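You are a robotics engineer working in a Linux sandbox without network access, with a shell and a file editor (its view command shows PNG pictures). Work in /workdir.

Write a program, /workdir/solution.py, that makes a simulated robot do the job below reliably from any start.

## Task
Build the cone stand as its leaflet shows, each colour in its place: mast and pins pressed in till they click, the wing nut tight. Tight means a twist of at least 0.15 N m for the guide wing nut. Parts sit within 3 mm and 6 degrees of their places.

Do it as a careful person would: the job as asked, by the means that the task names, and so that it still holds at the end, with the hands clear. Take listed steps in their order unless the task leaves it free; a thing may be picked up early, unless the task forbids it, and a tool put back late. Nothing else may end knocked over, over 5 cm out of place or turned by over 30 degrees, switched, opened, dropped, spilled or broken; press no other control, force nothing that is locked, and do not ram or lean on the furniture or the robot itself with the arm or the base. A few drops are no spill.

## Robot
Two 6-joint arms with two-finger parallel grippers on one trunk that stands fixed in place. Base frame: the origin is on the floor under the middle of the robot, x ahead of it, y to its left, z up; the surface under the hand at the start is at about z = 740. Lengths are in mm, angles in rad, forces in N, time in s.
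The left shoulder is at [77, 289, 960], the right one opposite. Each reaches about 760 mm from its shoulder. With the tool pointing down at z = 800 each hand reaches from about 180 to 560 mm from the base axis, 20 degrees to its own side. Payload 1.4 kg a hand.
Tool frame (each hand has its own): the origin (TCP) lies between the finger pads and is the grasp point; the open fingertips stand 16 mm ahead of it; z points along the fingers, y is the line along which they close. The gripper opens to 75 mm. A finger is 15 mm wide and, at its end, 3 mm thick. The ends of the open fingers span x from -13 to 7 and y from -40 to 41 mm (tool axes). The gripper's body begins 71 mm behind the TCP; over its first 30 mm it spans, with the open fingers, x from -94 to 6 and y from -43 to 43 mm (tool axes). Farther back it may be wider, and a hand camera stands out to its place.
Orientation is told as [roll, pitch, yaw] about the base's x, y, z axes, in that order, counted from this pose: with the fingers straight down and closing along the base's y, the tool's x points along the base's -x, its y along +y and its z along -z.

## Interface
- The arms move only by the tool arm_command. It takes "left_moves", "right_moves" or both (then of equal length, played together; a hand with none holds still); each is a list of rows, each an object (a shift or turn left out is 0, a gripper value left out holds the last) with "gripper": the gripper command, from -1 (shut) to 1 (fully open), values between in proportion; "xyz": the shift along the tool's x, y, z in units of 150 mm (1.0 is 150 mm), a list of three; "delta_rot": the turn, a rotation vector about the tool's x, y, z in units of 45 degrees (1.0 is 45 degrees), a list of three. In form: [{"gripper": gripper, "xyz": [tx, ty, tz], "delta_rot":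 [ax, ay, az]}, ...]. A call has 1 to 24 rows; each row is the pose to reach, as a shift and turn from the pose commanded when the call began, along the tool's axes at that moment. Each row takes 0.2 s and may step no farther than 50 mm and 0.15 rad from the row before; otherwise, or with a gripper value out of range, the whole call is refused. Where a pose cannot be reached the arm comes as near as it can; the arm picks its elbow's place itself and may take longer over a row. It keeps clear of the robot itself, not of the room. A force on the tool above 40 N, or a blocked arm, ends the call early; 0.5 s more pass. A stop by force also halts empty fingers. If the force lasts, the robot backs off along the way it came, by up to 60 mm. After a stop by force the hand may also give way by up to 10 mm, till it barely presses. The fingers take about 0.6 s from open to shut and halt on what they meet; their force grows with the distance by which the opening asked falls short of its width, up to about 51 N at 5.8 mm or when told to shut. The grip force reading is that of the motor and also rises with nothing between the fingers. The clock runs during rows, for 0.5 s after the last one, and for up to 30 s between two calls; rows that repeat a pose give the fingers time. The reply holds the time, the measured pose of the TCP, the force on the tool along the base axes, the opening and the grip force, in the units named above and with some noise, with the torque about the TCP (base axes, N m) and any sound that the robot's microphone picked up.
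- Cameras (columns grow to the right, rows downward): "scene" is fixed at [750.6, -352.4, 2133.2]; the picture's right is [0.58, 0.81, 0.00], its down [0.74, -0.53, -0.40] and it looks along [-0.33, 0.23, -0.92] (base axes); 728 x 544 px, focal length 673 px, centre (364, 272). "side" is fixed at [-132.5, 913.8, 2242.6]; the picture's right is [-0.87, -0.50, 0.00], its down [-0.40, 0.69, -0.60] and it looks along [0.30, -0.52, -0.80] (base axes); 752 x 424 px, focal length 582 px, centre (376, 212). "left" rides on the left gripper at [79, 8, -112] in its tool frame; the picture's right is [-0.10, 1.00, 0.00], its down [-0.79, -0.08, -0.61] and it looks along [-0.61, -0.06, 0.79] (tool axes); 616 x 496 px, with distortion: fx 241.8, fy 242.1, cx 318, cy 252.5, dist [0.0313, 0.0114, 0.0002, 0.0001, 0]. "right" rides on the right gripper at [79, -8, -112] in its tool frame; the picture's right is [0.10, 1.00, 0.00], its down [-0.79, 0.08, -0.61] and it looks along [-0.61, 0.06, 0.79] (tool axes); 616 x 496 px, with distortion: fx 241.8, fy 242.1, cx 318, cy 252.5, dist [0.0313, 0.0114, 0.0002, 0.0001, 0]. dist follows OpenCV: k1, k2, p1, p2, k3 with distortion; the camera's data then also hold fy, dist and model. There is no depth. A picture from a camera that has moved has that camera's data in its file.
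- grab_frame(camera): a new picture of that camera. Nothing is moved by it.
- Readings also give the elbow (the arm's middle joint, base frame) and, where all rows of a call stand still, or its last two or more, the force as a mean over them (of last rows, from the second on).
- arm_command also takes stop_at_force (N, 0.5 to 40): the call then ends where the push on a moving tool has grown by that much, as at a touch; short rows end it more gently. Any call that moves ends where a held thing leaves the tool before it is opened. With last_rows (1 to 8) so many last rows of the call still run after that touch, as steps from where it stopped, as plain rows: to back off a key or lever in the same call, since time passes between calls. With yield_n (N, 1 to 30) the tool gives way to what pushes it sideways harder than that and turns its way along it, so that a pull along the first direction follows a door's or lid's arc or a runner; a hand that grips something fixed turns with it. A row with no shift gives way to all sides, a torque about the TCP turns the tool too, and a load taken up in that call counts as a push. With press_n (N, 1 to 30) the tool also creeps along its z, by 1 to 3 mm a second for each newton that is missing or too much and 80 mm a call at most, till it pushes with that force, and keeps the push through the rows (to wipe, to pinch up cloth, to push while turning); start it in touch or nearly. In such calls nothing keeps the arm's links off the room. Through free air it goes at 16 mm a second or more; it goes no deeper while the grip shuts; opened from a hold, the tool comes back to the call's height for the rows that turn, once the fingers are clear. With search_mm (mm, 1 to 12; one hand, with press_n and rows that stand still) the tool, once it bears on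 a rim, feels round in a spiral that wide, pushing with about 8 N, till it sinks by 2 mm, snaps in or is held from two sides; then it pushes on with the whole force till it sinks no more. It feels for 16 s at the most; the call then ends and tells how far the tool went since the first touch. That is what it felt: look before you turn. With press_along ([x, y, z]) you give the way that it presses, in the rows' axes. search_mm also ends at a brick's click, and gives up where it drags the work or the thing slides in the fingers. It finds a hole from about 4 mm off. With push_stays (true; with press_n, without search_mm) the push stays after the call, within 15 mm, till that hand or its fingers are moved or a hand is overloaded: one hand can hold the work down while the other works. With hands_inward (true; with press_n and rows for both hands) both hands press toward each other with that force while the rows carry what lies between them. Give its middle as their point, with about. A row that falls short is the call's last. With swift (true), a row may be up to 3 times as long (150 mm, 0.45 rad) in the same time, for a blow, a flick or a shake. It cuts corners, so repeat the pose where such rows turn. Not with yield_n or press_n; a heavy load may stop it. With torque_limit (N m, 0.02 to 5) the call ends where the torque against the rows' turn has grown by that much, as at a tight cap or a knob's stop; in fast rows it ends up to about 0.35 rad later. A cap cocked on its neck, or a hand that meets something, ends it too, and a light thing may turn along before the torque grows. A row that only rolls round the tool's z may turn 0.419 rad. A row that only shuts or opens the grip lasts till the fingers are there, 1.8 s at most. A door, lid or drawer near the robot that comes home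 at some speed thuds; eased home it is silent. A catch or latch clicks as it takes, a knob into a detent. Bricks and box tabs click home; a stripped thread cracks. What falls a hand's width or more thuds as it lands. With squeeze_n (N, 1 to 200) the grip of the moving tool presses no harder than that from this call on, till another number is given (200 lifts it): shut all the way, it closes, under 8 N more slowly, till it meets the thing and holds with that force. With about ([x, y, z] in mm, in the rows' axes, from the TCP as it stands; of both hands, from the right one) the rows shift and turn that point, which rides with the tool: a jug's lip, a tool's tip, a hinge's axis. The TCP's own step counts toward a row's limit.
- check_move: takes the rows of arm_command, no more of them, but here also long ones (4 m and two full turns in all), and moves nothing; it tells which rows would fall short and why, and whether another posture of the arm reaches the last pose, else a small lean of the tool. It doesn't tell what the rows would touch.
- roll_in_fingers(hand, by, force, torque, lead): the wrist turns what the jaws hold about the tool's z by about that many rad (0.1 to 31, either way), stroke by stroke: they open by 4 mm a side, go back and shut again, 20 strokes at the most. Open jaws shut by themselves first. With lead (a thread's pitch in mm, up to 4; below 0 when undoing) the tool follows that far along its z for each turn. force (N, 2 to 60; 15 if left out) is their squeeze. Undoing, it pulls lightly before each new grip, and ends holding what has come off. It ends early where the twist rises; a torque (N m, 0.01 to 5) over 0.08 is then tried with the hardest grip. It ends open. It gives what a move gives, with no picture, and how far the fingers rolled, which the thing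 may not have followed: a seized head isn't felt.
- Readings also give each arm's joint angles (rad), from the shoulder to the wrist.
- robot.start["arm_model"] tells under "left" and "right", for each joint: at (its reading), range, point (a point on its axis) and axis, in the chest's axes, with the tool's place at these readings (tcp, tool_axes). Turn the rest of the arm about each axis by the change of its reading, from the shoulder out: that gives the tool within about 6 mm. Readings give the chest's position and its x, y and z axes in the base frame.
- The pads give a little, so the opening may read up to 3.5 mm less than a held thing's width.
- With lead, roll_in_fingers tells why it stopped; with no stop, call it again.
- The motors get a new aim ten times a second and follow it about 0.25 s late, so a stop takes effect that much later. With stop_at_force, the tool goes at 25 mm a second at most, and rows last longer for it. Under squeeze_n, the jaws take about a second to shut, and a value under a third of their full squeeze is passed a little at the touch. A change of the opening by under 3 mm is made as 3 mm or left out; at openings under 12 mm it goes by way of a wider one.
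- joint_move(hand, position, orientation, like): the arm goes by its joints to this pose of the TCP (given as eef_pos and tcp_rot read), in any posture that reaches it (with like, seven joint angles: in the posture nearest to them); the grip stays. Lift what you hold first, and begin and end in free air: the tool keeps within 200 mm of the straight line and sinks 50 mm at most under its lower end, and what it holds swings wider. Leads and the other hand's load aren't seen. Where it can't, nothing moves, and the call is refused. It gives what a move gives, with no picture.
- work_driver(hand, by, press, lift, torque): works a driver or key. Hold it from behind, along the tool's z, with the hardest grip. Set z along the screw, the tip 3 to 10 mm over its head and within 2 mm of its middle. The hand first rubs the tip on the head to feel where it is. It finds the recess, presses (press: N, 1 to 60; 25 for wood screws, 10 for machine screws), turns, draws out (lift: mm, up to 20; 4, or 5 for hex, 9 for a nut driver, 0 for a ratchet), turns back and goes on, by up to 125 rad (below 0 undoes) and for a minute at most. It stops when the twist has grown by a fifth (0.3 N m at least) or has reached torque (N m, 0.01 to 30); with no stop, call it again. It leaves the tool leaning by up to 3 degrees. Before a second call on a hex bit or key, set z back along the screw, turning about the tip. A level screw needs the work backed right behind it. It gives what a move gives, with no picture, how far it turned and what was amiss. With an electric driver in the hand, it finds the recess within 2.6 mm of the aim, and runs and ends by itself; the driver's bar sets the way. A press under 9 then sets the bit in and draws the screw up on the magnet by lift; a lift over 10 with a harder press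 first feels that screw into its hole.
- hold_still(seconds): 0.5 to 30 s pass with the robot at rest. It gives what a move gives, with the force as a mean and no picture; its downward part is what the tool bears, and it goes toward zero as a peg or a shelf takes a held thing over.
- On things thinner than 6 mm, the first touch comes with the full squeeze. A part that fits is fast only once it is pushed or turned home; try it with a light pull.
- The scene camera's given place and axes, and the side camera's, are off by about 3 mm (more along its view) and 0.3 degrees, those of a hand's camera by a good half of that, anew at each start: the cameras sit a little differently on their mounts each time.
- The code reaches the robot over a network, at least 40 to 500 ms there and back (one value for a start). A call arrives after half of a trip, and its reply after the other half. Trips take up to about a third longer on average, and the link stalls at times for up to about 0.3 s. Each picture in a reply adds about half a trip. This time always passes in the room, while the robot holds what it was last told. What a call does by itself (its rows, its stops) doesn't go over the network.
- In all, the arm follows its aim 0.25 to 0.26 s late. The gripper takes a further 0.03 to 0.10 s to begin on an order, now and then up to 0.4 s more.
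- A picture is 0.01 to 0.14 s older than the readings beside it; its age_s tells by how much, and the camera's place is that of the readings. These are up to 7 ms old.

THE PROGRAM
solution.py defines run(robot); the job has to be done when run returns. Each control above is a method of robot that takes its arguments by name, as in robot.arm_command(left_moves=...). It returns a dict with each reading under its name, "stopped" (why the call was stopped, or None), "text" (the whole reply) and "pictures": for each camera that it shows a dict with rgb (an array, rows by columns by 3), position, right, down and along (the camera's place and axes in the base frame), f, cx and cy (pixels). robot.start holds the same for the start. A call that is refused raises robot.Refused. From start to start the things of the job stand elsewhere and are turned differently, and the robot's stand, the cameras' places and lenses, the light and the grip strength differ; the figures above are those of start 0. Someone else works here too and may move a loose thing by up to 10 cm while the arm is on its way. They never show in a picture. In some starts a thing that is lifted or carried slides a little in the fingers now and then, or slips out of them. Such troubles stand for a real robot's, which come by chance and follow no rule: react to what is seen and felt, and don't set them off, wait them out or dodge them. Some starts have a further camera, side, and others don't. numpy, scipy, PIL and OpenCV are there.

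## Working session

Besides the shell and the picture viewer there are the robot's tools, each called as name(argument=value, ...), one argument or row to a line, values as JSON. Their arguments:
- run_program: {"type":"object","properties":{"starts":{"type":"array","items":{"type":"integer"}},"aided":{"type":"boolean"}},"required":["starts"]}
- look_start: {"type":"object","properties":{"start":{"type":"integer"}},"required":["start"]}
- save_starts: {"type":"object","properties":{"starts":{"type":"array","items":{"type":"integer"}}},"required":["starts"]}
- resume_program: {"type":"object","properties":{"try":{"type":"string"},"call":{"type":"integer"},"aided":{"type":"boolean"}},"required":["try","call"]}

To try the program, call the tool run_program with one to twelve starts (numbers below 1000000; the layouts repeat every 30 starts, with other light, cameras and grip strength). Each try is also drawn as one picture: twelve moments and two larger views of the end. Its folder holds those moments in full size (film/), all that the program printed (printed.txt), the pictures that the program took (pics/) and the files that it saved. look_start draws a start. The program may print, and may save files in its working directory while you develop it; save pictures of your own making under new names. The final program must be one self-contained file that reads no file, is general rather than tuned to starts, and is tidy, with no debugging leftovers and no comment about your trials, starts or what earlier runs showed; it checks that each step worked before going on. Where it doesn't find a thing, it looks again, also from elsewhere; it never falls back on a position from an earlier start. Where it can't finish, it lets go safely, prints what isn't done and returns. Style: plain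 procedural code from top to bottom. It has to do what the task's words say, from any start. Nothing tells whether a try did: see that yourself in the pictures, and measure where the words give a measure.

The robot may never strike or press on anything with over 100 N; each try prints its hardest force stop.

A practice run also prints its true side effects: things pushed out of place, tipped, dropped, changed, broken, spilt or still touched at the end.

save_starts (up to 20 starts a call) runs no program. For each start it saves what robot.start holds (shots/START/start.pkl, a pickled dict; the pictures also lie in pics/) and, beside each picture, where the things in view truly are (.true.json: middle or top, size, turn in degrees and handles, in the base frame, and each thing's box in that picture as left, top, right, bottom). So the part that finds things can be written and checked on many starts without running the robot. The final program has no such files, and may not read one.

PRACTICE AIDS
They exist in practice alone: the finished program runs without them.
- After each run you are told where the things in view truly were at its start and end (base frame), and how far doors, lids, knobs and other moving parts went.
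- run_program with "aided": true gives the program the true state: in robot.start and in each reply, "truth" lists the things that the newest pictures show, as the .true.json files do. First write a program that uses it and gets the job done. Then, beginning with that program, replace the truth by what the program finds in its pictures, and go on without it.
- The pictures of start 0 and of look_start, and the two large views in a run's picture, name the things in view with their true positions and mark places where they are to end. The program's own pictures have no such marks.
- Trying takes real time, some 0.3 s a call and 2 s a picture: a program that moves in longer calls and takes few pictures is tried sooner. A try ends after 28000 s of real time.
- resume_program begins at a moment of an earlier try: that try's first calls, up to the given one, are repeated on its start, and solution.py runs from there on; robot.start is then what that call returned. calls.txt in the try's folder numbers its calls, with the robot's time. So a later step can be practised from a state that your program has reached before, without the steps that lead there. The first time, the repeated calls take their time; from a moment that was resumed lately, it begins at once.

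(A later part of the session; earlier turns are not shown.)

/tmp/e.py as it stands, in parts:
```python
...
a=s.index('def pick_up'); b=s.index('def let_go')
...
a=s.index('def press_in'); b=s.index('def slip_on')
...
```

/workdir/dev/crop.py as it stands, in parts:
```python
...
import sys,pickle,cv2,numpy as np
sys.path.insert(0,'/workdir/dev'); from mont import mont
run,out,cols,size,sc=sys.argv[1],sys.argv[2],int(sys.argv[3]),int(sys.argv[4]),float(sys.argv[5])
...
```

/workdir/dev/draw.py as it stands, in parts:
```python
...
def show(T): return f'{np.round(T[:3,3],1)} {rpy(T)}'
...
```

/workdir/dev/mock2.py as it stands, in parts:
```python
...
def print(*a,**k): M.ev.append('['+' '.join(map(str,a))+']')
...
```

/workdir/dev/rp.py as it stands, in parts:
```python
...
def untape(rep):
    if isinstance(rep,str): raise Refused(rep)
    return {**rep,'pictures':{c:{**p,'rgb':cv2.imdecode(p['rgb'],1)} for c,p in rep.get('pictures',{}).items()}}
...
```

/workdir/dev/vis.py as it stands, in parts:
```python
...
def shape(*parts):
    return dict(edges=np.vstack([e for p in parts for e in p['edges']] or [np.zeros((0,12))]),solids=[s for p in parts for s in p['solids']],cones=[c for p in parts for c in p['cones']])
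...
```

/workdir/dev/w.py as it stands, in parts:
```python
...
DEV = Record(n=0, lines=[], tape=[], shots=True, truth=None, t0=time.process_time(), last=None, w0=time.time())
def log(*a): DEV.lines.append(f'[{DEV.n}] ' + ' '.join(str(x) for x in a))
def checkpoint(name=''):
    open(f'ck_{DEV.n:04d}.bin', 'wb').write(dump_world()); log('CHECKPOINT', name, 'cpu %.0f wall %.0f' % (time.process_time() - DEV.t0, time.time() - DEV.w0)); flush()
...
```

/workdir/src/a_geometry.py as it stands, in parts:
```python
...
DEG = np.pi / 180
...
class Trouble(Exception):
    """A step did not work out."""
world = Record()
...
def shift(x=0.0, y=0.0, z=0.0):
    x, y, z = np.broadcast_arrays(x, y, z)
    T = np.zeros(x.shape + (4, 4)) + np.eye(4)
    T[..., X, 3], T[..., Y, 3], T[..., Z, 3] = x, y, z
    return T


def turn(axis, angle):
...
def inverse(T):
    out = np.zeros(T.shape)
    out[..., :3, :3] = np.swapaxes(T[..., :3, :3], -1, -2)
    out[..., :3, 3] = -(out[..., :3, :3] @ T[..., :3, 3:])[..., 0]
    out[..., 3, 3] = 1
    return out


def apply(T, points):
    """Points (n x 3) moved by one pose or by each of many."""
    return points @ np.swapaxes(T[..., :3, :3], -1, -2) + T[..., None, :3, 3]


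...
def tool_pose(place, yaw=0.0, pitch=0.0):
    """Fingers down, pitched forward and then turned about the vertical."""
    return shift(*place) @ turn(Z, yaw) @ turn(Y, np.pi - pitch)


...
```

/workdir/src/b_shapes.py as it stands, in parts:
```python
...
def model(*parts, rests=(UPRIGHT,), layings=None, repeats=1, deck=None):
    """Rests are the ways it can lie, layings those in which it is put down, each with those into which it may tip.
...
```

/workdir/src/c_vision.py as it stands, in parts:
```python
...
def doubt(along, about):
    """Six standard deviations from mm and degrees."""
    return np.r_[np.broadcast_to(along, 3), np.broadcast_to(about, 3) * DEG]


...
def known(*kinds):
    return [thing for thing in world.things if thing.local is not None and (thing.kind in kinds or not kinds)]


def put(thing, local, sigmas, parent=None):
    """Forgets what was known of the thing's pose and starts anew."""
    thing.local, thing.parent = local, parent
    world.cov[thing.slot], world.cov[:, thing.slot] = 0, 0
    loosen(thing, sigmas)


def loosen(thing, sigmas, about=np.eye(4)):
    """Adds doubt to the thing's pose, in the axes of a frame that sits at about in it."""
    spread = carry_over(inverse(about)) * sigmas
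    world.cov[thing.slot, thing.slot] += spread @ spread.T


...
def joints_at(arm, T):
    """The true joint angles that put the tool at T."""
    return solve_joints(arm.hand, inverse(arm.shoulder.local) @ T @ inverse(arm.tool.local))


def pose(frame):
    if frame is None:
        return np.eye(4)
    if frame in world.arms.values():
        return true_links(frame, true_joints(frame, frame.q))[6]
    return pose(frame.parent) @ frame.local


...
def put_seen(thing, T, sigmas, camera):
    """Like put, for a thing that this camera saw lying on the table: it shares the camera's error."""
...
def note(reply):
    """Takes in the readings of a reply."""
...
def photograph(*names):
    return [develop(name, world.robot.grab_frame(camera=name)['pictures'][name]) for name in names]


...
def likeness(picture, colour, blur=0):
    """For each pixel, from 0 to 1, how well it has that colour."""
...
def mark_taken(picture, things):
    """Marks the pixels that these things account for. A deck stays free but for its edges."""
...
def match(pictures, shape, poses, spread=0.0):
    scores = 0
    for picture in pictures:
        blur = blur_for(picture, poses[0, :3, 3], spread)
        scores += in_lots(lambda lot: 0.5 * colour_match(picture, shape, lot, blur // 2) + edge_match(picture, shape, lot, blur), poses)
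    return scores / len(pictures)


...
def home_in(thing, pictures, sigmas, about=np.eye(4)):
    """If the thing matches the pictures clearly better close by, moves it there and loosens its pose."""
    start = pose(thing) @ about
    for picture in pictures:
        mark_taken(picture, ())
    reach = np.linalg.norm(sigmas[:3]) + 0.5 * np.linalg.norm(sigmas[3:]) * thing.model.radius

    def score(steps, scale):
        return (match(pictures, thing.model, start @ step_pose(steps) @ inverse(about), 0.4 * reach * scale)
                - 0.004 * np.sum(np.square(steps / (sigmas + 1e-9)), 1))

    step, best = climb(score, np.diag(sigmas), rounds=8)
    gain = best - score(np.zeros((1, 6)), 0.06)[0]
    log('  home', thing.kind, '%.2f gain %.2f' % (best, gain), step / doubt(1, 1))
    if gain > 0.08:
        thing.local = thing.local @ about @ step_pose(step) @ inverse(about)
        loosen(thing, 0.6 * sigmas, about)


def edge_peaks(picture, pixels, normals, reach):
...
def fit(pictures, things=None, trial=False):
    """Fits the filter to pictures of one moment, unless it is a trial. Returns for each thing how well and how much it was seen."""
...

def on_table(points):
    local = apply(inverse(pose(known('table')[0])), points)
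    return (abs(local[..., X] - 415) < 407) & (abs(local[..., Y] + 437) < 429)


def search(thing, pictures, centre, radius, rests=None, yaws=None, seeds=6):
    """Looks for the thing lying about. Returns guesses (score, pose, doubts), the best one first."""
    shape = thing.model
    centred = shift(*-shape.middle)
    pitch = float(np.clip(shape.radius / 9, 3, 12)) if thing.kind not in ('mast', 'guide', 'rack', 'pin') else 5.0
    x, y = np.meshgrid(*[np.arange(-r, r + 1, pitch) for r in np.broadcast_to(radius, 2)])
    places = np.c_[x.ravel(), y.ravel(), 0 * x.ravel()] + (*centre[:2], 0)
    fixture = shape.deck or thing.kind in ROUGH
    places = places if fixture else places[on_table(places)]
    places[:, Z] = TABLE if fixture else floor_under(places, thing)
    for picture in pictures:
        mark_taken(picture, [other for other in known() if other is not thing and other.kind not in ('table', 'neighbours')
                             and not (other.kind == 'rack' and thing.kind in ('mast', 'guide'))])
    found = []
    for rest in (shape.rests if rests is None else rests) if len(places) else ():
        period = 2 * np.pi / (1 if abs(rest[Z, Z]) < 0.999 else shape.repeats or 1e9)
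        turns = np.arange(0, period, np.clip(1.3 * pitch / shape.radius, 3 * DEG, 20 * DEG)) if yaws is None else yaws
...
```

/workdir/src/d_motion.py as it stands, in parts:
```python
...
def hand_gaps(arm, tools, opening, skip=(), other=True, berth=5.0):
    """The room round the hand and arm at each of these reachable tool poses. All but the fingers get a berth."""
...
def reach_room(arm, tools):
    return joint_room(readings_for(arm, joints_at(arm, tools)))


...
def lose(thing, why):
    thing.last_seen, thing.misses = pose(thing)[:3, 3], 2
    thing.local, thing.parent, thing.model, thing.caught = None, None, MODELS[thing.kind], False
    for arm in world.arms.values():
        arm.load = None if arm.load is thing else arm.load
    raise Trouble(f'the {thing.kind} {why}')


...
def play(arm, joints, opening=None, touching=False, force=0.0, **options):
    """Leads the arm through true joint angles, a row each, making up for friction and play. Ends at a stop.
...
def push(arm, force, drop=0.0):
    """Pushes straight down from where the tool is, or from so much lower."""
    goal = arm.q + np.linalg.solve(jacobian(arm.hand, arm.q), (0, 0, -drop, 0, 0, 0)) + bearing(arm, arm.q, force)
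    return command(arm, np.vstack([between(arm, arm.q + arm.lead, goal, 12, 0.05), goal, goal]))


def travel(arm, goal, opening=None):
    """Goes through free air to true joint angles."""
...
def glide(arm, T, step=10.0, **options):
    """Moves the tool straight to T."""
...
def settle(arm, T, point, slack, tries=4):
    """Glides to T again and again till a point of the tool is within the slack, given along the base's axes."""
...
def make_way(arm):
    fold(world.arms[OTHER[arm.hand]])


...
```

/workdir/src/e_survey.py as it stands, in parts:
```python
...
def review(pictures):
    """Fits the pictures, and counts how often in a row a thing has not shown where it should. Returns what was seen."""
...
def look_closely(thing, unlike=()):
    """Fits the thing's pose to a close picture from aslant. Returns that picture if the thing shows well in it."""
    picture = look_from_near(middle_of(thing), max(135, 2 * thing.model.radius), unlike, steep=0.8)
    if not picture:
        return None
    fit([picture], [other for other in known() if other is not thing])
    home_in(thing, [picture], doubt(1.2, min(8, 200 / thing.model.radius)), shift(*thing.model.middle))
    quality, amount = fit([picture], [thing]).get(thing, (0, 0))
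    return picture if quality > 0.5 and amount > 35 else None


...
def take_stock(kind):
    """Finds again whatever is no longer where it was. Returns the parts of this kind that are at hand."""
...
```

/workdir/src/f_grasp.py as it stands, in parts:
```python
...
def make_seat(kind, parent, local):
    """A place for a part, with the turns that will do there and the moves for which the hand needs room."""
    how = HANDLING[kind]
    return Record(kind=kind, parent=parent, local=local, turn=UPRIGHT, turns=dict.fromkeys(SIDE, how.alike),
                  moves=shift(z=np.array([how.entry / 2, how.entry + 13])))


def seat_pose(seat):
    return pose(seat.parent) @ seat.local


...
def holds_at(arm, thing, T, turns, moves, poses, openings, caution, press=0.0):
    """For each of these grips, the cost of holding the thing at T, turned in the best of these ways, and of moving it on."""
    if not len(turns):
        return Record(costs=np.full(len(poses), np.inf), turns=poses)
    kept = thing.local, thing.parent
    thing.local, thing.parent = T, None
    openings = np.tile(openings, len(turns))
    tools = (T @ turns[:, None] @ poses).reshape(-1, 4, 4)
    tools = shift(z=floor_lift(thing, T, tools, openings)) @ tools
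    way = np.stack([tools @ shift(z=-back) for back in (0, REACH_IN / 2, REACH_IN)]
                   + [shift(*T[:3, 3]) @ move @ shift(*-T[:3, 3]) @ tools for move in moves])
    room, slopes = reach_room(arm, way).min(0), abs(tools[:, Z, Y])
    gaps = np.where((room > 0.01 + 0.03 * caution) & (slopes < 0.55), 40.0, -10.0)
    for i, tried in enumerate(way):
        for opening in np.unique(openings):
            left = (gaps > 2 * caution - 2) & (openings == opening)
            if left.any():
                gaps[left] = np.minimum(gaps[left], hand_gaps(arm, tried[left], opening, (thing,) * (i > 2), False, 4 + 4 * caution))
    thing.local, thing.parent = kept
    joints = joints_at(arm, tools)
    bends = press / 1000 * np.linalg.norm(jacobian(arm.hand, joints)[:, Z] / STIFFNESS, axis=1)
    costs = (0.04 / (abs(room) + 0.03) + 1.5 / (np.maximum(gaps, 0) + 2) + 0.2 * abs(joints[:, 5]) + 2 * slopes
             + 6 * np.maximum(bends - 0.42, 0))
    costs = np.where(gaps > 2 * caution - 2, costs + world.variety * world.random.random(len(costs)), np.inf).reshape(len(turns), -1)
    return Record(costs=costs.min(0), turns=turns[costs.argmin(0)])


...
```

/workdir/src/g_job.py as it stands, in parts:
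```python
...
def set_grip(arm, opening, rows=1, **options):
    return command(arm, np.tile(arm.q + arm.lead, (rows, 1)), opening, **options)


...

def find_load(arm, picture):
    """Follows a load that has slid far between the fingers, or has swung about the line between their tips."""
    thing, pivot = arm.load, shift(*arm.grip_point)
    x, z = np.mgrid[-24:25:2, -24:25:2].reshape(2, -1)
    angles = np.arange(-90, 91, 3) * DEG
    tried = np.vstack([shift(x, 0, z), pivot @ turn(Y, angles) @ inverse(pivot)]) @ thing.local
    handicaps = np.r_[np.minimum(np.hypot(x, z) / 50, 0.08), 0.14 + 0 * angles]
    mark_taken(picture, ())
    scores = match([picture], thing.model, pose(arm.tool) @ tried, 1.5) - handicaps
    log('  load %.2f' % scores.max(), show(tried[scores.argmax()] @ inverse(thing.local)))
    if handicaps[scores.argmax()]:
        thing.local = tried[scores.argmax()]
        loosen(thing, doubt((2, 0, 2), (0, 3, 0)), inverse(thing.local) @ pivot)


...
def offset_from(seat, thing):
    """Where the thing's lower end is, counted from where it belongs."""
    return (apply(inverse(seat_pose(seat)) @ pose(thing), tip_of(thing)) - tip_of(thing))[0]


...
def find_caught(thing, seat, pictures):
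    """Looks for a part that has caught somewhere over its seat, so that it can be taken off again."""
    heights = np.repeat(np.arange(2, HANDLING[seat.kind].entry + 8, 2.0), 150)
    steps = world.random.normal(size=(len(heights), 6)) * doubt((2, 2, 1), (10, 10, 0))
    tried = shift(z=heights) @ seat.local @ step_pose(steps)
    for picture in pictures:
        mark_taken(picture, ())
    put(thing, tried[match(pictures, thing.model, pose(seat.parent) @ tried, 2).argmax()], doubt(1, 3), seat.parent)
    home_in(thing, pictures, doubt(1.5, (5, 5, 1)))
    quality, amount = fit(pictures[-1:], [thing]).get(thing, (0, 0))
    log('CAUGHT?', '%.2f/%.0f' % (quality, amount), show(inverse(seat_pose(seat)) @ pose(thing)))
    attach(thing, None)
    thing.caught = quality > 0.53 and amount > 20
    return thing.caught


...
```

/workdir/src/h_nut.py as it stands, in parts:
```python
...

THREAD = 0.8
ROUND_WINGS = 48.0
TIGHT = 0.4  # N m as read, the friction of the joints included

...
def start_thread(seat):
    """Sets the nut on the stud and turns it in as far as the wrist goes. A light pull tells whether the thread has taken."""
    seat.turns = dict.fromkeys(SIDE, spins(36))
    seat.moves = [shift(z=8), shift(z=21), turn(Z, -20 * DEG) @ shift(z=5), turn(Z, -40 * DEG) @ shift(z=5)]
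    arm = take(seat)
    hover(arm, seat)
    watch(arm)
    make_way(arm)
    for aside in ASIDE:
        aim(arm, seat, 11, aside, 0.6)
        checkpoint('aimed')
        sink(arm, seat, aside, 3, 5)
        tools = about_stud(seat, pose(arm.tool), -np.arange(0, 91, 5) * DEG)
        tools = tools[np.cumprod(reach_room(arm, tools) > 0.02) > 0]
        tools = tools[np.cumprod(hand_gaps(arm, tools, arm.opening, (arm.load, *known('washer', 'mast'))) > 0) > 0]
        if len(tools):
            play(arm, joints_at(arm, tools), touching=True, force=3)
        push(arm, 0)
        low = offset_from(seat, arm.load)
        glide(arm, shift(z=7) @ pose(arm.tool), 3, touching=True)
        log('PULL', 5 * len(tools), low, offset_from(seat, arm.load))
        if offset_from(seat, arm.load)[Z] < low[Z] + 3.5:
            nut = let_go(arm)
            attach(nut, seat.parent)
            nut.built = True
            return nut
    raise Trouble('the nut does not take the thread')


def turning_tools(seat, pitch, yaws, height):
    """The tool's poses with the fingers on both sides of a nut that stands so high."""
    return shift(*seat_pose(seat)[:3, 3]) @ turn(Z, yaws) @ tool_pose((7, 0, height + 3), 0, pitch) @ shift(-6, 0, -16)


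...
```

View /tmp/a.jpg

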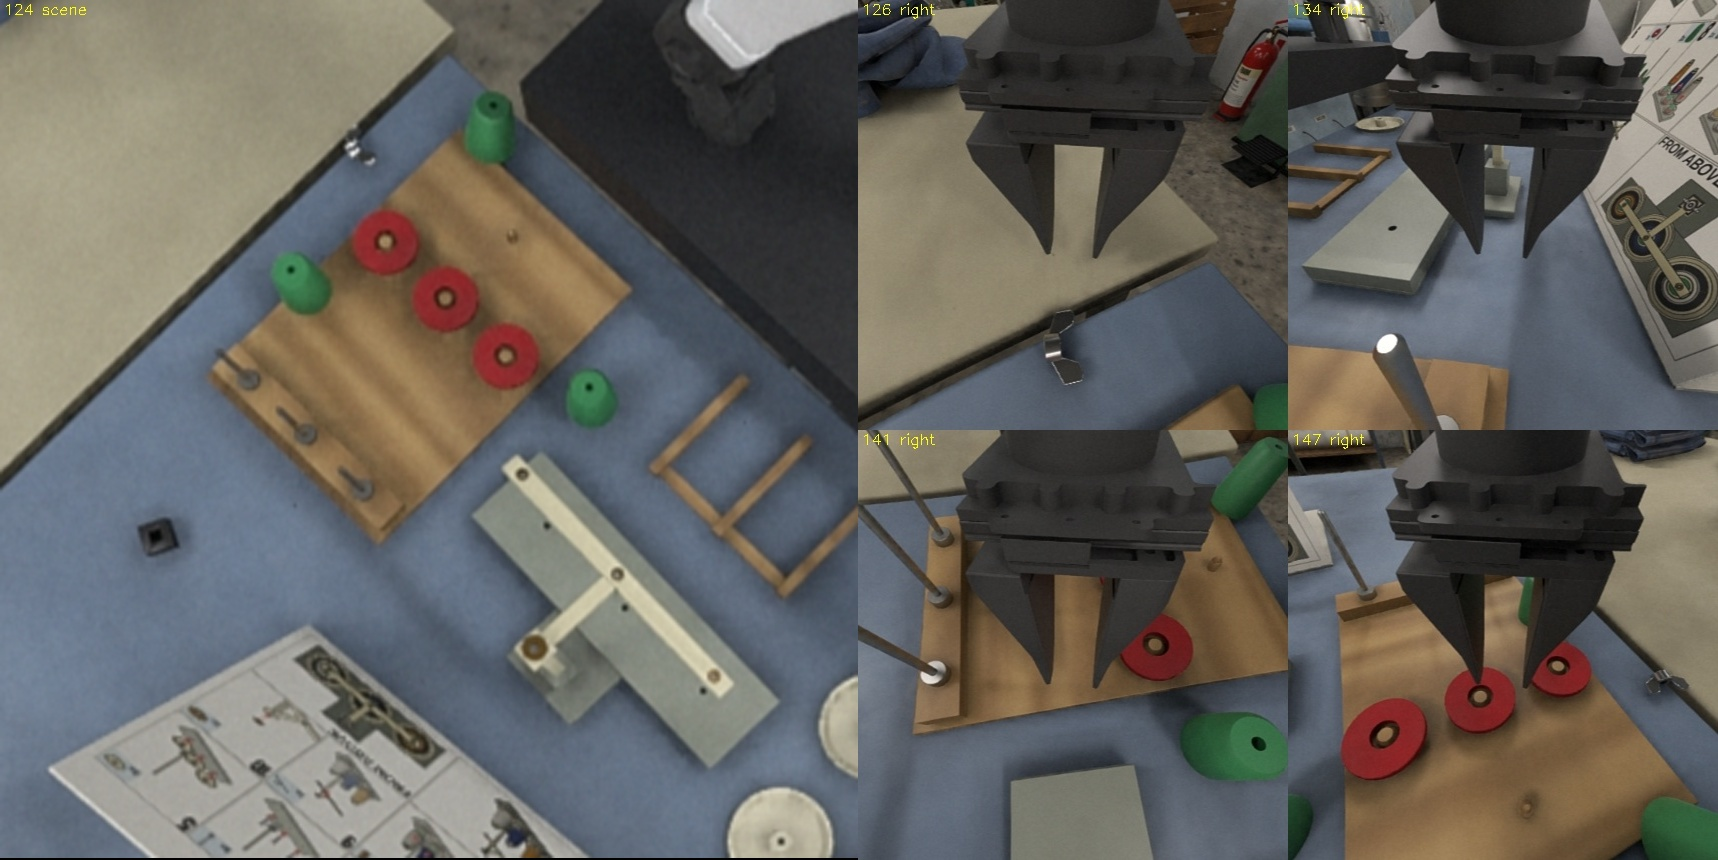

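```bash
cd /workdir && cat > /tmp/q.py <<'E'
import sys; sys.path.insert(0,'/workdir/dev'); import rp
DEV.shots=False
t=ck('/workdir/runs/035_start3/ck_0119.bin'); world.variety=0
_find=find
def find(thing,pictures,centre,radius,**o):
    print('centre',centre,'table local',apply(inverse(pose(known('table')[0])),np.array([centre])))
    for g in search(thing,pictures,np.array(centre,float),radius,**o)[:4]: print('%.2f'%g[0],show(g[1]),apply(g[1],thing.model.middle[None]))
    global on_table
    ot=on_table; on_table=lambda p: np.ones(p.shape[:-1],bool)
    print('free')
    for g in search(thing,pictures,np.array(centre,float),radius,**o)[:4]:
        put_seen(thing,*g[1:],pictures[-1].camera); q=fit(pictures[-1:],[thing],trial=True).get(thing)
        print('%.2f'%g[0],show(g[1]),apply(g[1],thing.model.middle[None]),q); thing.local=None
    p=pictures[0]; m=likeness(p,'steel'); cv2.imwrite('/tmp/a.jpg',np.hstack([p.rgb[...,::-1],np.dstack([m*255,m*255,p.taken*255.])])[::-1,::-1])
    raise Done
try: take_stock('nut')
except Done: pass
E
OMP_NUM_THREADS=1 python3 /tmp/q.py 2>&1 | cut -c1-160; sed -n '/^def in_sight/,/^def hidden_by/p' src/c_vision.py; grep -n "'table'\|'neighbours'" -A2 src/b_shapes.py | head -30
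```

```text
[ WARN:0@10.316] global loadsave.cpp:1063 imwrite_ Unsupported depth image for selected encoder is fallbacked to CV_8U.
centre [ 260.5  -529.36  749.2 ] table local [[ 110.84 -858.24    9.2 ]]
0.42 [ 260.6 -531.   758.4] [180.    0.  137.5] [[ 260.63 -531.04  749.2 ]]
0.41 [ 260.6 -531.6  740. ] [  0.    0.  141.3] [[ 260.58 -531.64  749.2 ]]
0.41 [ 255.4 -527.6  747.1] [90.  -0.  80.4] [[ 264.44 -529.14  747.1 ]]
0.40 [ 261.3 -531.1  740. ] [ 0.   0.  46.2] [[ 261.28 -531.08  749.2 ]]
free
0.76 [ 269.3 -545.3  747. ] [  90.    -8.  -105.5] [[ 260.39 -542.87  747.03]] (np.float64(0.8389112169328874), np.float64(79.60899423457039))
0.55 [ 264.2 -545.   758.4] [180.    0.   86.4] [[ 264.19 -545.02  749.2 ]] (np.float64(0.39163267796850854), np.float64(87.50350420558709))
0.51 [ 251.2 -547.5  747. ] [90.  16.  95.4] [[ 260.4  -546.61  746.96]] (np.float64(0.4512285957466432), np.float64(85.83881424154184))
0.50 [ 250.7 -547.   747. ] [90.  16.  93.8] [[ 259.92 -546.41  746.96]] (np.float64(0.4703601304418975), np.float64(85.85455759624193))
def in_sight(picture, points, pixels):
    """Inside the picture and not behind the robot."""
    return (points[..., Z] > 25) & (points[..., Z] < read_at(picture.depth, pixels))


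def hidden_by(thing, eyes, points, shrink):
174:    return model(piece([line(corner, np.array(end), up, up) for end in ((830.0, 0, 0), (0, -830.0, 0))], paint=[('table', np.array(spots))]),
175:                 bulk(box((0, 830), (-1300, 0), (-30, 0), 'table')))
176-
177-
--
179:    'table': table(),
180-    'leaflet': model(prism([(0, 0), (3, -2), (161, 256), (158, 258)], -205, 205, 'paper'),
181-                     bulk(prism([(0, 0), (190, 0), (150, 240)], -205, 205, 'paper'))),
--
216:    'neighbours': model(bulk(box((20, 900), (12, 400), (0, 295), 'paper'))),
217-}
218-
```

View /tmp/a.jpg

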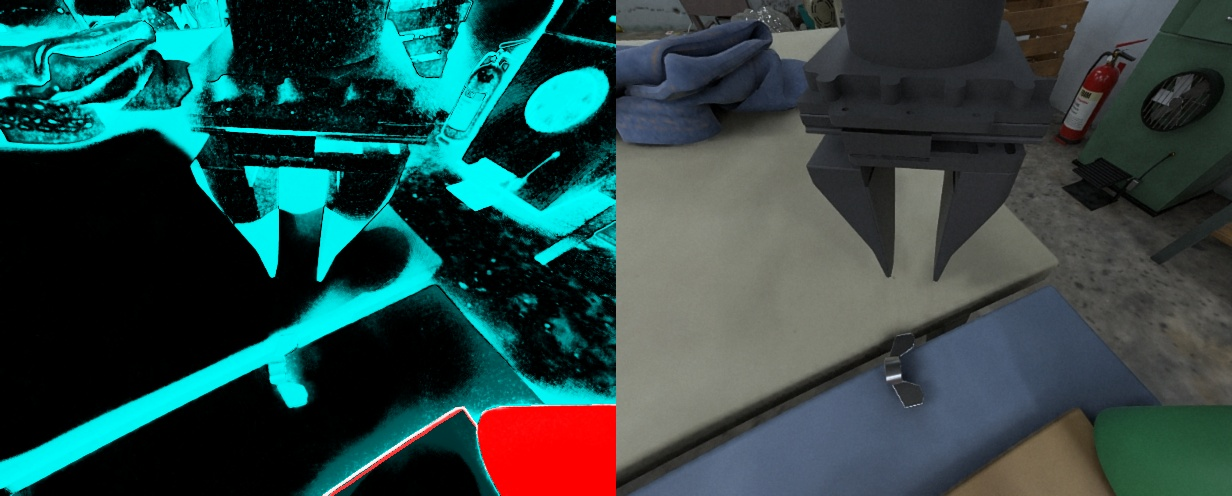

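```bash
cd /workdir && grep -h -A1 "  home" runs/02[89]*/log.txt runs/03*/log.txt | grep -v "^--" | awk '/home/{k=$3; h=$4; next} /fit (left|right) [a-z]*:[0-9.]*\/[0-9]*$/{split($4,a,"[:/]"); if (substr(k,1,4)==a[1] || k==a[1]) print k, h, a[2], a[3]}' | sort -k1,1 -k3,3n | awk '{printf "%s%s", ($1!=p? "\n"$1": ":" "), $2"/"$3"/"$4; p=$1}' | cut -c1-900
```

```text
blue: 0.71/0.60/259
collar: 0.84/0.79/150 0.84/0.86/52 0.95/0.88/52 1.07/0.88/112 1.13/0.88/52 0.81/0.89/52 0.89/0.90/52 0.90/0.90/52 1.09/0.91/52
dish: 1.03/0.73/125 1.06/0.78/113 1.08/0.78/112 1.07/0.79/113 0.52/0.80/115 1.04/0.81/114 1.11/0.82/114 1.03/0.83/115 1.05/0.83/112 1.07/0.83/113 1.10/0.84/115 0.88/0.85/112 1.08/0.85/110 1.10/0.85/116 1.09/0.86/113 1.11/0.86/117
guide: 0.64/0.64/311 0.80/0.66/341 0.63/0.68/344 0.73/0.69/365 0.77/0.69/335 0.79/0.69/338 0.64/0.70/314 0.72/0.70/367 0.83/0.71/336 0.74/0.75/380 0.78/0.82/378 0.87/0.89/273 0.97/0.89/283
holder: 0.89/0.76/114 0.91/0.78/118 1.00/0.81/135 0.97/0.83/140 1.05/0.88/140
mast: 0.56/0.81/93 0.60/0.81/133 0.61/0.81/138 0.45/0.82/94 0.49/0.84/73 0.64/0.84/91 0.38/0.85/72 0.45/0.85/59 0.54/0.85/185 0.62/0.85/101 0.70/0.85/134 0.40/0.86/63 0.48/0.86/81 0.58/0.86/185 0.59/0.86/99 0.60/0.86/190 0.62/0.86/90 0.74/0.86/106 0.69/0.87/88 1.14/0.87/181 0.51/0.88/76 0.44/0.89/62 0.46/0.89/62
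nut: 0.27/0.08/135 0.29/0.09/89 0.38/0.10/66 0.48/0.10/97 0.17/0.44/132 0.11/0.45/132 0.29/0.49/93 0.38/0.51/49 0.22/0.52/108 0.33/0.54/115 0.40/0.57/81 0.27/0.67/105 0.45/0.69/126 0.57/0.71/135 0.55/0.72/141 0.55/0.73/128 0.58/0.74/123 0.61/0.74/127 0.43/0.76/65 0.60/0.76/136 0.75/0.76/128 0.65/0.77/110 0.56/0.78/130
pad: -0.09/0.10/133 0.45/0.12/138 0.44/0.34/127 0.09/0.37/124 0.60/0.37/136 0.32/0.40/130 0.20/0.42/118 0.62/0.43/133 0.71/0.47/98 0.21/0.51/125 0.49/0.55/109 0.71/0.55/113 0.77/0.55/114 0.69/0.57/119 0.10/0.58/53 0.73/0.59/112 0.71/0.60/114 0.72/0.60/114 0.64/0.61/105 0.66/0.61/113 0.67/0.62/108 0.74/0.62/129 0.74/0.67/122 0.79/0.70/120 0.56/0.76/126 1.07/0.77/145 0.63/0.79/102 1.04/0.79/142 1.04/0.81/145 1.09/0.81/142 1.13/0.83/142 0.75/0.84/137 1.06/0.84/142 1.08/0.84/142 1.09/0.84/142 1.12/0.84/142 1.12/0.84/142 1.13/0.84/141 1.13/0.84/142 1.14/0.84/142 1.16/0.84/142 1.17/0.84/142 1.17/0.84/142 1.17/0.84/143 1.18/0.84/142 1.18/0.84/142 0.78/0.85/128 1.09/0.85/132 1.10/0.85/141 1.10/0.85/142 1.10/0.85/142 1.10/0.85/142 1.11/0.85/142 1.11/0.85/142 1.11/0.85/142 1.11/0.85/142 1.12/0.85/142 1.12/0.85/142 1.12/0.85/142 1.13/0.85/141 1.13/0.85/142 1.13/0.85/143 1.14/0.85/141 1.14/0.85/142 
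pin: 0.45/0.54/34 0.67/0.77/138 0.73/0.80/139 0.76/0.81/137 0.81/0.81/127 0.73/0.82/125 0.87/0.82/132 0.84/0.83/142 0.89/0.83/140 0.92/0.83/126 0.80/0.84/122 0.84/0.84/108 0.86/0.84/138 0.90/0.85/140 0.93/0.85/135 0.74/0.86/136 0.87/0.86/140 0.90/0.86/139 0.81/0.87/140
washer: -0.24/0.62/48 0.37/0.69/31 0.34/0.73/31 0.27/0.75/32 0.49/0.79/35 0.71/0.83/42 0.78/0.84/42 0.64/0.90/11
```

```bash
cd /workdir && grep -h "CONFIRM" runs/03[2-5]*/log.txt | awk '{print $3, $4, $5}' | sort | awk '{printf "%s%s", ($1!=p? "\n"$1": ":" "), $2"c"$3; p=$1}' | cut -c1-1200; sed -n '/^def model/,/^def /p' src/b_shapes.py; grep -n "FINGER_BALLS =" -A6 src/*.py | head -12
```

```text
blue: 0.60/259c0.73
collar: 0.86/52c0.22 0.88/52c0.77 0.89/52c0.39 0.90/52c0.33 0.91/52c0.56
dish: 0.78/112c0.97 0.78/113c0.97 0.79/113c0.88 0.79/114c0.86 0.79/119c0.94 0.80/113c0.93 0.80/113c0.95 0.80/114c0.91 0.80/115c-0.22 0.80/117c0.95 0.81/110c0.96 0.81/114c0.92 0.82/114c0.96 0.83/108c0.93 0.83/112c0.94 0.83/114c0.91 0.83/115c0.82 0.84/111c0.91 0.84/113c0.79 0.84/114c0.91 0.84/115c0.97 0.84/116c0.89 0.85/110c0.94 0.85/116c0.91 0.86/113c0.90 0.86/117c0.89
gold: 0.68/274c0.76
guide: 0.64/311c0.16 0.66/341c0.49 0.68/344c0.60 0.69/335c0.45 0.69/338c0.46 0.69/365c0.39 0.70/314c0.50 0.70/367c0.46 0.71/336c0.48 0.75/380c0.82 0.82/378c0.66
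holder: 0.55/147c0.93 0.78/127c0.90 0.83/137c0.96 0.83/138c0.96 0.83/140c0.90 0.84/138c0.84 0.84/154c0.86 0.85/137c0.75 0.85/141c0.64 0.87/157c0.95 0.88/140c0.80
mast: 0.76/104c-0.49 0.81/93c0.24 0.82/94c-0.04 0.84/73c0.26 0.84/91c0.57 0.85/101c0.52 0.85/59c0.26 0.85/72c0.02 0.86/110c0.60 0.86/63c0.23 0.86/90c0.35 0.86/99c0.13 0.87/83c-0.35 0.87/88c0.50 0.88/76c0.19 0.89/62c0.19 0.89/62c0.24
pad: 0.10/133c-0.35 0.11/124c0.31 0.12/138c0.43 0.14/137c-0.07 0.16/129c-0.12 0.27/140c0.19 0.34/127c0.29 0.34/130c0.32 0.35/97c0.82 0.36/134c0.33 0.37/124c-0.14 0.37/136c0.56 0.39/129c0.12 0.39/130c0.42 0.39/134c0.29 0.39/139c0.28 0.40/130c-0.10 0.42/118c-0.23 0.42/133c0.65 0.42/134c0.02 0.43/133c0.42 0.45/126c0.48 0.47/98c0.86 0.51/125c-0.28 0.52/118c-0.45 0.53/23c0.32 0.55/49c-0.02 0.60/83c0.21 0.62/87c0.17 0.65/61c-0.00 0.79/102c0.94 0.80/97c0.97 0.83/95c0.70 0.86/120c0.57 0.86/96c0.98 0.87/123c0.78 0.88/92c0.65 0.88/93c0.59 0.88/94c0.67 0.88/97c0.78
pin: 0.80/139c0.25 0.81/127c0.53 0.81/137c0.26 0.82/125c0.54 0.82/132c0.58 0.83/126c0.74 0.83/140c0.36 0.83/142c0.51 0.84/108c0.54 0.84/122c0.60 0.84/129c0.42 0.84/138c0.43 0.84/138c0.54 0.84/139c0.31 0.84/139c0.38 0.84/139c0.52 0.85/125c0.67 0.85/135c0.62 0.85/140c0.51 0.86/126c0.33 0.86/130c0.33 0.86/137c0.71 0.86/139c0.51 0.86/140c0.52 0.87/140c0.40 0.88/140c0.40
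washer: 0.00/0c-0.95 0.00/0c-0.96 0.00/0c-0.97 0.00/0c-0.97 0.00/0c-0.97 0.00/0c-0.97 0.69/31c0.07 0.73/30c-0.13 0.73/31c-0.12 0.75/32c-0.35 0.79/35c0.28 0.81/34c-0.45 0.83/42c0.14 0.84/42c0.30 0.85/34c0.29
white: 0.69/156c0.78
def model(*parts, rests=(UPRIGHT,), layings=None, repeats=1, deck=None):
    """Rests are the ways it can lie, layings those in which it is put down, each with those into which it may tip.
    It looks the same so many times in a turn (0: always). Things may lie on its deck."""
    solids = [solid for part in parts for solid in part.solids]
    corners = np.vstack([c for _, c in solids])
    paint = {}
    for colour, spots in (entry for part in parts for entry in part.paint):
        buried = np.any([(spots[:, :3] @ p[:, :3].T - p[:, 3] + spots[:, 3:] @ p[:, :3].T * 0.3).max(1) < 0 for p, _ in solids], 0)
        paint[colour] = np.vstack([paint.get(colour, np.zeros((0, 6))), spots[~buried]])
    edges = np.vstack([np.zeros((0, 12))] + [e for part in parts for e in part.edges])
    cones = np.array([c for part in parts for c in part.cones]).reshape(-1, 4)
    skin = [corners, edges[::3, :3]]
    skin += [(r0 + u * (r1 - r0)) * round_about(8) + (0, 0, z0 + u * (z1 - z0))
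             for z0, r0, z1, r1 in cones for u in np.arange(8, z1 - z0, 8) / (z1 - z0)]
    skin = np.vstack(skin)
    skin = skin[np.sort(np.unique(np.round(skin / 5), axis=0, return_index=True)[1])]
    middle = (corners.min(0) + corners.max(0)) / 2
    return Record(edges=edges, cones=cones, paint=paint, solids=solids, skin=skin, middle=middle,
                  planes=np.vstack([p for p, _ in solids]), firsts=np.cumsum([0] + [len(p) for p, _ in solids[:-1]]),
                  radius=np.linalg.norm(corners - middle, axis=1).max(), rests=rests, repeats=repeats, deck=deck,
                  layings=layings or [rests[:1]])


PIN_PLACES = (95.0, 0.0, -95.0)
CONE_COLOURS = ('gold', 'blue', 'white')
SOCKET = (75.0, 0.0, 45.0)
MAST_LENGTH = 215.0
TENON_TOP = MAST_LENGTH + 11.7
STUD_TOP = TENON_TOP + 9.5
PIN_TOP = 86.0
WING = [(5.5, 1.8), (17.4, 8.2), (17.3, 17.0), (14.0, 18.4), (10.0, 16.5), (5.5, 4.0)]
FINGER_BACK = [(6, 3.3, 15.5), (6, 7.3, -11), (6, 21.0, -45)]
FINGER_EDGE = [(-3, 0.3, 15.5), (-22, 1.0, -4), (-45, 2.0, -28)]


def spool(colour):
src/b_shapes.py:235:FINGER_BALLS = finger_balls()
src/b_shapes.py-236-HAND_BALLS = np.vstack([row_of_balls((-82, y, -75), (-6, y, -75), 14, 5) for y in (-30, -10, 10, 30)]
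src/b_shapes.py-237-                       + [row_of_balls((-44, 0, -105), (-44, 0, -185), 34, 4), [(-84, 0, -98, 22)],
src/b_shapes.py-238-                          row_of_balls((-5, -4, -122), (62, -7, -122), 8, 7), row_of_balls((82, -18, -122), (82, 2, -122), 17, 3)])
src/b_shapes.py-239-COLUMN = np.outer((-90, -45, 0), (0, 0, 1.0))
src/b_shapes.py-240-LINK_BALLS = {1: row_of_balls((0, 0, 60), (0, 0, 264), 44, 5),
src/b_shapes.py-241-              2: np.vstack([[(-30, 0, 10, 52)], row_of_balls((-60, 0, 50), (-60, 0, 200), 44, 4), [(-60, 0, 245, 52)]]),
```

```bash
cd /workdir && cat > /tmp/e.py <<'E'
import sys; sys.path.insert(0,'/workdir/dev'); from sub import sub
sub('c','''def on_table(points):
    local = apply(inverse(pose(known('table')[0])), points)
    return (abs(local[..., X] - 415) < 407) & (abs(local[..., Y] + 437) < 429)''','''def on_table(points, beyond=0.0):
    local = apply(inverse(pose(known('table')[0])), points)
    return (abs(local[..., X] - 415) < 407 + beyond) & (abs(local[..., Y] + 437) < 429 + beyond)''',
"places[on_table(places)]","places[on_table(places, 15 * (pictures[-1].name != 'scene'))]",
'''moves it there and loosens its pose."""''','''moves it there and loosens its pose. Returns the best match."""''',
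'''        loosen(thing, 0.6 * sigmas, about)
''','''        loosen(thing, 0.6 * sigmas, about)
    return best
''')
sub('e',"if quality > 0.5 and amount > 35 else None","if quality > (0.6 if thing.kind == 'nut' else 0.5) and amount > 35 else None")
sub('g','''    home_in(thing, pictures, doubt(1.5, (5, 5, 1)))
''','''    score = home_in(thing, pictures, doubt(1.5, (5, 5, 1)))
''',"thing.caught = quality > 0.53 and amount > 20","thing.caught = score > 0.25 and quality > 0.53 and amount > 20",
'''    mark_taken(picture, ())
    scores = match([picture], thing.model, pose(arm.tool) @ tried, 1.5) - handicaps
''','''    skins = apply(tried, thing.model.skin)
    held = ((abs(skins[..., X] + 3) < 12) & (abs(skins[..., Z]) < 16) & (abs(skins[..., Y]) > 0.4 * arm.width - 2)).any(1)
    mark_taken(picture, ())
    scores = match([picture], thing.model, pose(arm.tool) @ tried, 1.5) - handicaps - ~held
''',"    if handicaps[scores.argmax()]:","    if handicaps[scores.argmax()] and scores.max() > 0.25:",
'''        find_load(arm, picture)
        home_in(thing, [picture], doubt((3, 0.3, 3), (1, 5, 2)), gripped)
''','''        kept = thing.local
        find_load(arm, picture)
        home_in(thing, [picture], doubt((3, 0.3, 3), (1, 5, 2)), gripped)
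        if np.prod(fit([picture], [thing], trial=True).get(thing, (0, 0))) < quality * amount:
            thing.local = kept
''')
s=open('/workdir/src/h_nut.py').read()
a=s.index('def turning_tools')
s=s[:a].replace("THREAD = 0.8\n","").replace("TIGHT = 0.4  #","TIGHT = 0.42  #")+'''def turning_tools(seat, pitch, yaws):
    """The tool's poses with the fingers on both sides of the nut, and their lower corners just over the washer."""
    return shift(*seat_pose(seat)[:3, 3]) @ turn(Z, yaws) @ tool_pose((8, 0, 2.5), 0, pitch) @ shift(-6, 0, -16)


def plan_strokes(nut, seat):
    """The arm and pitch for the longest stroke, up to a quarter of a turn, and the yaws along it."""
    yaws, plans = np.arange(120, -121, -5) * DEG, []
    for arm in world.arms.values():
        for pitch in np.arange(35, 71, 2.5) * DEG:
            tools = turning_tools(seat, pitch, yaws)
            room = reach_room(arm, tools)
            gaps = np.zeros(len(yaws))
            if (room > 0.02).any():
                gaps[room > 0.02] = hand_gaps(arm, tools[room > 0.02], ROUND_WINGS, (nut,), other=False)
            costs = np.where(gaps > 0, 0.08 / (abs(room) + 0.03) + 2 / (abs(gaps) + 2), np.inf)
            plans += [(costs[i:i + count].max() + (19 - count) / 2 + abs(pitch - 0.9) + world.variety * world.random.random(),
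                       arm, pitch, yaws[i:i + count]) for count in range(9, 20) for i in range(len(yaws) - count)]
    cost, arm, pitch, yaws = min(plans, key=lambda plan: plan[0])
    if np.isinf(cost):
        raise Trouble('no hand gets round the nut')
    log('STROKES', arm.hand, '%.2f' % cost, pitch / DEG, yaws[[0, -1]] / DEG)
    return arm, pitch, yaws


def yaw_of(arm):
    across = pose(arm.tool)[:3, Y]
    return np.arctan2(-across[X], across[Y])


def twist_on(arm, seat):
    """The torque with which the nut holds the hand back."""
    return (arm.moment + np.cross((pose(arm.tool) - seat_pose(seat))[:3, 3] / 1000, arm.force))[Z]


def release_nut(arm):
    """Fingers that have met over the hub are lifted out from between the wings before they open."""
    if arm.opening < 1.5:
        glide(arm, shift(z=18) @ pose(arm.tool), 6)
    set_grip(arm, ROUND_WINGS)


def grip_nut(arm, tool, squeeze):
    """Returns whether the fingers have found the nut, if need be a little lower down."""
    for drop in (0, 1.5, 3):
        settle(arm, shift(z=-drop) @ tool, np.zeros(3), np.array([2.5, 2.5, 1.3]), 3)
        set_grip(arm, 0, squeeze_n=squeeze)
        if arm.opening > 1.5:
            return True
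        release_nut(arm)
    return False


def tighten(arm, seat, tool_at, last):
    """Turns on little by little, in the hardest grip, as long as the nut is stiff. Returns whether it is tight."""
    set_grip(arm, 0, squeeze_n=200)
    twists = [0.0]
    for yaw in np.arange(yaw_of(arm) - DEG, last - 3 * DEG, -1.5 * DEG):
        play(arm, joints_at(arm, tool_at(np.array([yaw, yaw]))), touching=True)
        twists.append(twist_on(arm, seat))
        log('   twist %.2f at %.1f of %.1f w %.1f' % (twists[-1], yaw_of(arm) / DEG, yaw / DEG, arm.opening))
        if np.mean(twists[-2:]) > TIGHT:
            return True
        if len(twists) > 5 and np.mean(twists[-3:]) < 0.17:
            break
    return False


def stroke(arm, seat, tool_at, last, firm):
    """Turns the nut to the last yaw, more slowly in a firm grip, or till it is tight. Returns whether it is."""
    for _ in range(8):
        if yaw_of(arm) < last + 4 * DEG or arm.opening < 1.5:
            break
        yaws = np.unique(np.maximum(yaw_of(arm) - (2 if firm else 5) * DEG * np.arange(1, 20), last))[::-1]
        reply = play(arm, joints_at(arm, tool_at(np.r_[yaws, yaws[-1]])), touching=True, torque_limit=0.18)
        log('   stroke w %.1f twist %.2f at %.0f of %.0f' % (arm.opening, twist_on(arm, seat), yaw_of(arm) / DEG, last / DEG), firm, reply['stopped'])
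        if 'torque grew' in reply['text'] or twist_on(arm, seat) > 0.24:
            firm = True
            if tighten(arm, seat, tool_at, last):
                return True
    return False


def find_on_stud(nut, seat, picture):
    """Finds how high the nut stands and how it is turned."""
    tried = (shift(z=np.arange(0, 9, 0.5))[:, None] @ turn(Z, np.arange(0, 180, 6) * DEG)).reshape(-1, 4, 4)
    mark_taken(picture, ())
    scores = match([picture], nut.model, seat_pose(seat) @ tried)
    put(nut, seat.local @ tried[scores.argmax()], doubt(0.5, (1, 1, 5)), seat.parent)
    log('ON STUD %.2f' % scores.max(), show(tried[scores.argmax()]))


def turn_tight(nut, seat):
    """A light grip runs the nut down. For the last turns it is a firm one."""
    arm, pitch, yaws = plan_strokes(nut, seat)
    wings = np.arctan2(pose(nut)[Y, X], pose(nut)[X, X])
    first = yaws[np.argmin(np.maximum(abs(np.sin(2 * (yaws[:-3] - wings))), 0.3))]
    free_turns = offset_from(seat, nut)[Z] / THREAD - 2

    def tool_at(angles):
        return turning_tools(seat, pitch, angles)

    make_way(arm)
    arm.opening = ROUND_WINGS
    travel(arm, joints_at(arm, shift(z=28) @ tool_at(first)), ROUND_WINGS)
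    review(photograph(arm.hand))
    glide(arm, tool_at(first), 6)
    checkpoint('round')
    landmarks, tight = [thing for thing in known() if thing is not nut], False
    for count in range(60):
        if count % 2 == 0:
            fit(photograph(arm.hand), landmarks)
        if not grip_nut(arm, tool_at(first), 12 if free_turns > 0 else 200):
            nut.built = False
            lose(nut, 'is no longer on the stud')
        tight = stroke(arm, seat, tool_at, yaws[-1], free_turns <= 0)
        if tight:
            checkpoint('tight')
            push(arm, 0)
        release_nut(arm)
        if tight:
            break
        free_turns, first = free_turns - (first - yaw_of(arm)) / (2 * np.pi), yaws[0]
        play(arm, joints_at(arm, tool_at(np.r_[np.linspace(yaw_of(arm), first, 14)[1:], first])))
    picture, = photograph(arm.hand)
    glide(arm, shift(z=28) @ pose(arm.tool), 6)
    find_on_stud(nut, seat, picture)
    if not tight or offset_from(seat, nut)[Z] > 3:
        raise Trouble('the nut is not tight on the washer')


def screw_on(seat):
    nut = next(thing for thing in world.things if thing.kind == 'nut')
    if not nut.built:
        start_thread(seat)
    checkpoint('started')
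    turn_tight(nut, seat)
    return nut
'''
s=s.replace("ROUND_WINGS = 48.0","THREAD = 1.0\nROUND_WINGS = 48.0").replace("            nut.built = True\n            return nut\n","            nut.built = True\n            return\n")
open('/workdir/src/h_nut.py','w').write(s)
E
python3 /tmp/e.py && cat > /tmp/q.py <<'E'
import sys; sys.path.insert(0,'/workdir/dev'); import rp
DEV.shots=False
for run,c,ns in (('035_start6',186,(185,188,200,222,244,266,288,310,321,339,378,465)),('035_start0',275,None)):
    t=ck(f'/workdir/runs/{run}/ck_{c:04d}.bin'); world.variety=0
    K=lambda k:[x for x in world.things if x.kind==k][0]
    nut=K('nut'); seat=make_seat('nut',K('mast'),shift(z=229))
    for n in range(c+1,len(t.tape)+1):
        name,k,rep=t.tape[n-1]
        if name!='grab_frame':
            if not isinstance(rep,str): note(untape(rep))
            continue
        if 'scene' in rep['pictures']: continue
        DEV.n=n; p=t.picture(n)
        if np.linalg.norm(p.pose[:3,3]-seat_pose(seat)[:3,3])>200: continue
        fit([p],[x for x in known() if x is not nut]); DEV.lines.pop()
        find_on_stud(nut,seat,p)
        arm=world.arms[p.name]; log('      corner',apply(inverse(seat_pose(seat))@pose(arm.tool),np.array([[6,0,16.]])))
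    out()
E
OMP_NUM_THREADS=1 python3 /tmp/q.py 2>&1 | cut -c1-160 | paste - - 
```

```text
[188] ON STUD 0.41 [0.  0.  6.5] [ 0.  0. 90.]	[188]       corner [[ 8.63  0.5  10.61]]
[200] ON STUD 0.54 [0. 0. 6.] [ 0.  0. 96.]	[200]       corner [[ 5.5   1.15 11.41]]
[211] ON STUD 0.47 [0. 0. 6.] [  0.   0. 120.]	[211]       corner [[ 6.93  2.05 10.23]]
[222] ON STUD 0.47 [0.  0.  5.5] [  0.   0. 120.]	[222]       corner [[6.88 2.04 9.56]]
[233] ON STUD 0.45 [0.  0.  4.5] [  0.   0. 120.]	[233]       corner [[ 6.63  2.13 10.11]]
[244] ON STUD 0.50 [0. 0. 4.] [  0.   0. 132.]	[244]       corner [[5.88 3.21 7.24]]
[255] ON STUD 0.46 [0. 0. 4.] [ 0.  0. 96.]	[255]       corner [[5.22 3.01 8.37]]
[266] ON STUD 0.45 [0. 0. 3.] [  0.   0. 126.]	[266]       corner [[5.03 2.86 6.82]]
[277] ON STUD 0.37 [0.  0.  2.5] [  0.   0. 108.]	[277]       corner [[6.16 1.67 7.11]]
[288] ON STUD 0.38 [0. 0. 2.] [  0.   0. 108.]	[288]       corner [[4.77 2.67 6.9 ]]
[310] ON STUD 0.36 [0.  0.  0.5] [  0.   0. 120.]	[310]       corner [[6.45 1.88 5.01]]
[321] ON STUD 0.37 [0.  0.  0.5] [  0.   0. 120.]	[321]       corner [[4.82 2.66 6.19]]
[339] ON STUD 0.36 [0.  0.  1.5] [  0.   0. 114.]	[339]       corner [[6.55 2.02 3.16]]
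[378] ON STUD 0.41 [0.  0.  0.5] [ 0.  0. 84.]	[378]       corner [[6.69 2.86 6.09]]
[410] ON STUD 0.51 [0.  0.  0.5] [  0.   0. 114.]	[410]       corner [[ 8.66  3.84 10.23]]
[434] ON STUD 0.42 [0.  0.  0.5] [  0.   0. 156.]	[434]       corner [[5.46 1.15 3.45]]
[465] ON STUD 0.23 [0. 0. 0.] [  0.   0. 138.]	[465]       corner [[ 5.44 -3.41 24.37]]
[278] ON STUD 0.34 [0.  0.  7.5] [ 0.  0. 48.]	[278]       corner [[4.42 4.67 7.05]]
[289] ON STUD 0.39 [0.  0.  7.5] [ 0.  0. 72.]	[289]       corner [[ 0.65  6.98 10.19]]
[309] ON STUD 0.35 [0. 0. 7.] [ 0.  0. 84.]	[309]       corner [[-0.28  6.5   8.78]]
[320] ON STUD 0.32 [0.  0.  6.5] [ 0.  0. 84.]	[320]       corner [[ 0.54  7.05 10.21]]
[331] ON STUD 0.37 [0. 0. 6.] [ 0.  0. 96.]	[331]       corner [[0.62 6.95 8.69]]
[352] ON STUD 0.38 [0.  0.  4.5] [  0.   0. 144.]	[352]       corner [[0.91 7.64 7.97]]
[363] ON STUD 0.38 [0. 0. 4.] [ 0.  0. 30.]	[363]       corner [[0.3  7.02 8.65]]
[374] ON STUD 0.32 [0. 0. 5.] [  0.   0. 144.]	[374]       corner [[1.53 8.15 7.06]]
[394] ON STUD 0.26 [0. 0. 4.] [ 0.  0. 78.]	[394]       corner [[1.41 7.78 6.35]]
[414] ON STUD 0.26 [0. 0. 4.] [  0.   0. 138.]	[414]       corner [[1.01 7.7  4.43]]
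[425] ON STUD 0.36 [0. 0. 3.] [  0.   0. 150.]	[425]       corner [[2.1  7.99 6.82]]
[446] ON STUD 0.29 [0. 0. 3.] [ 0.  0. 78.]	[446]       corner [[2.   6.92 5.63]]
[459] ON STUD 0.36 [0.  0.  2.5] [ 0.  0. 84.]	[459]       corner [[1.   8.2  3.63]]
[479] ON STUD 0.30 [0. 0. 6.] [  0.   0. 114.]	[479]       corner [[1.61 6.62 2.75]]
```

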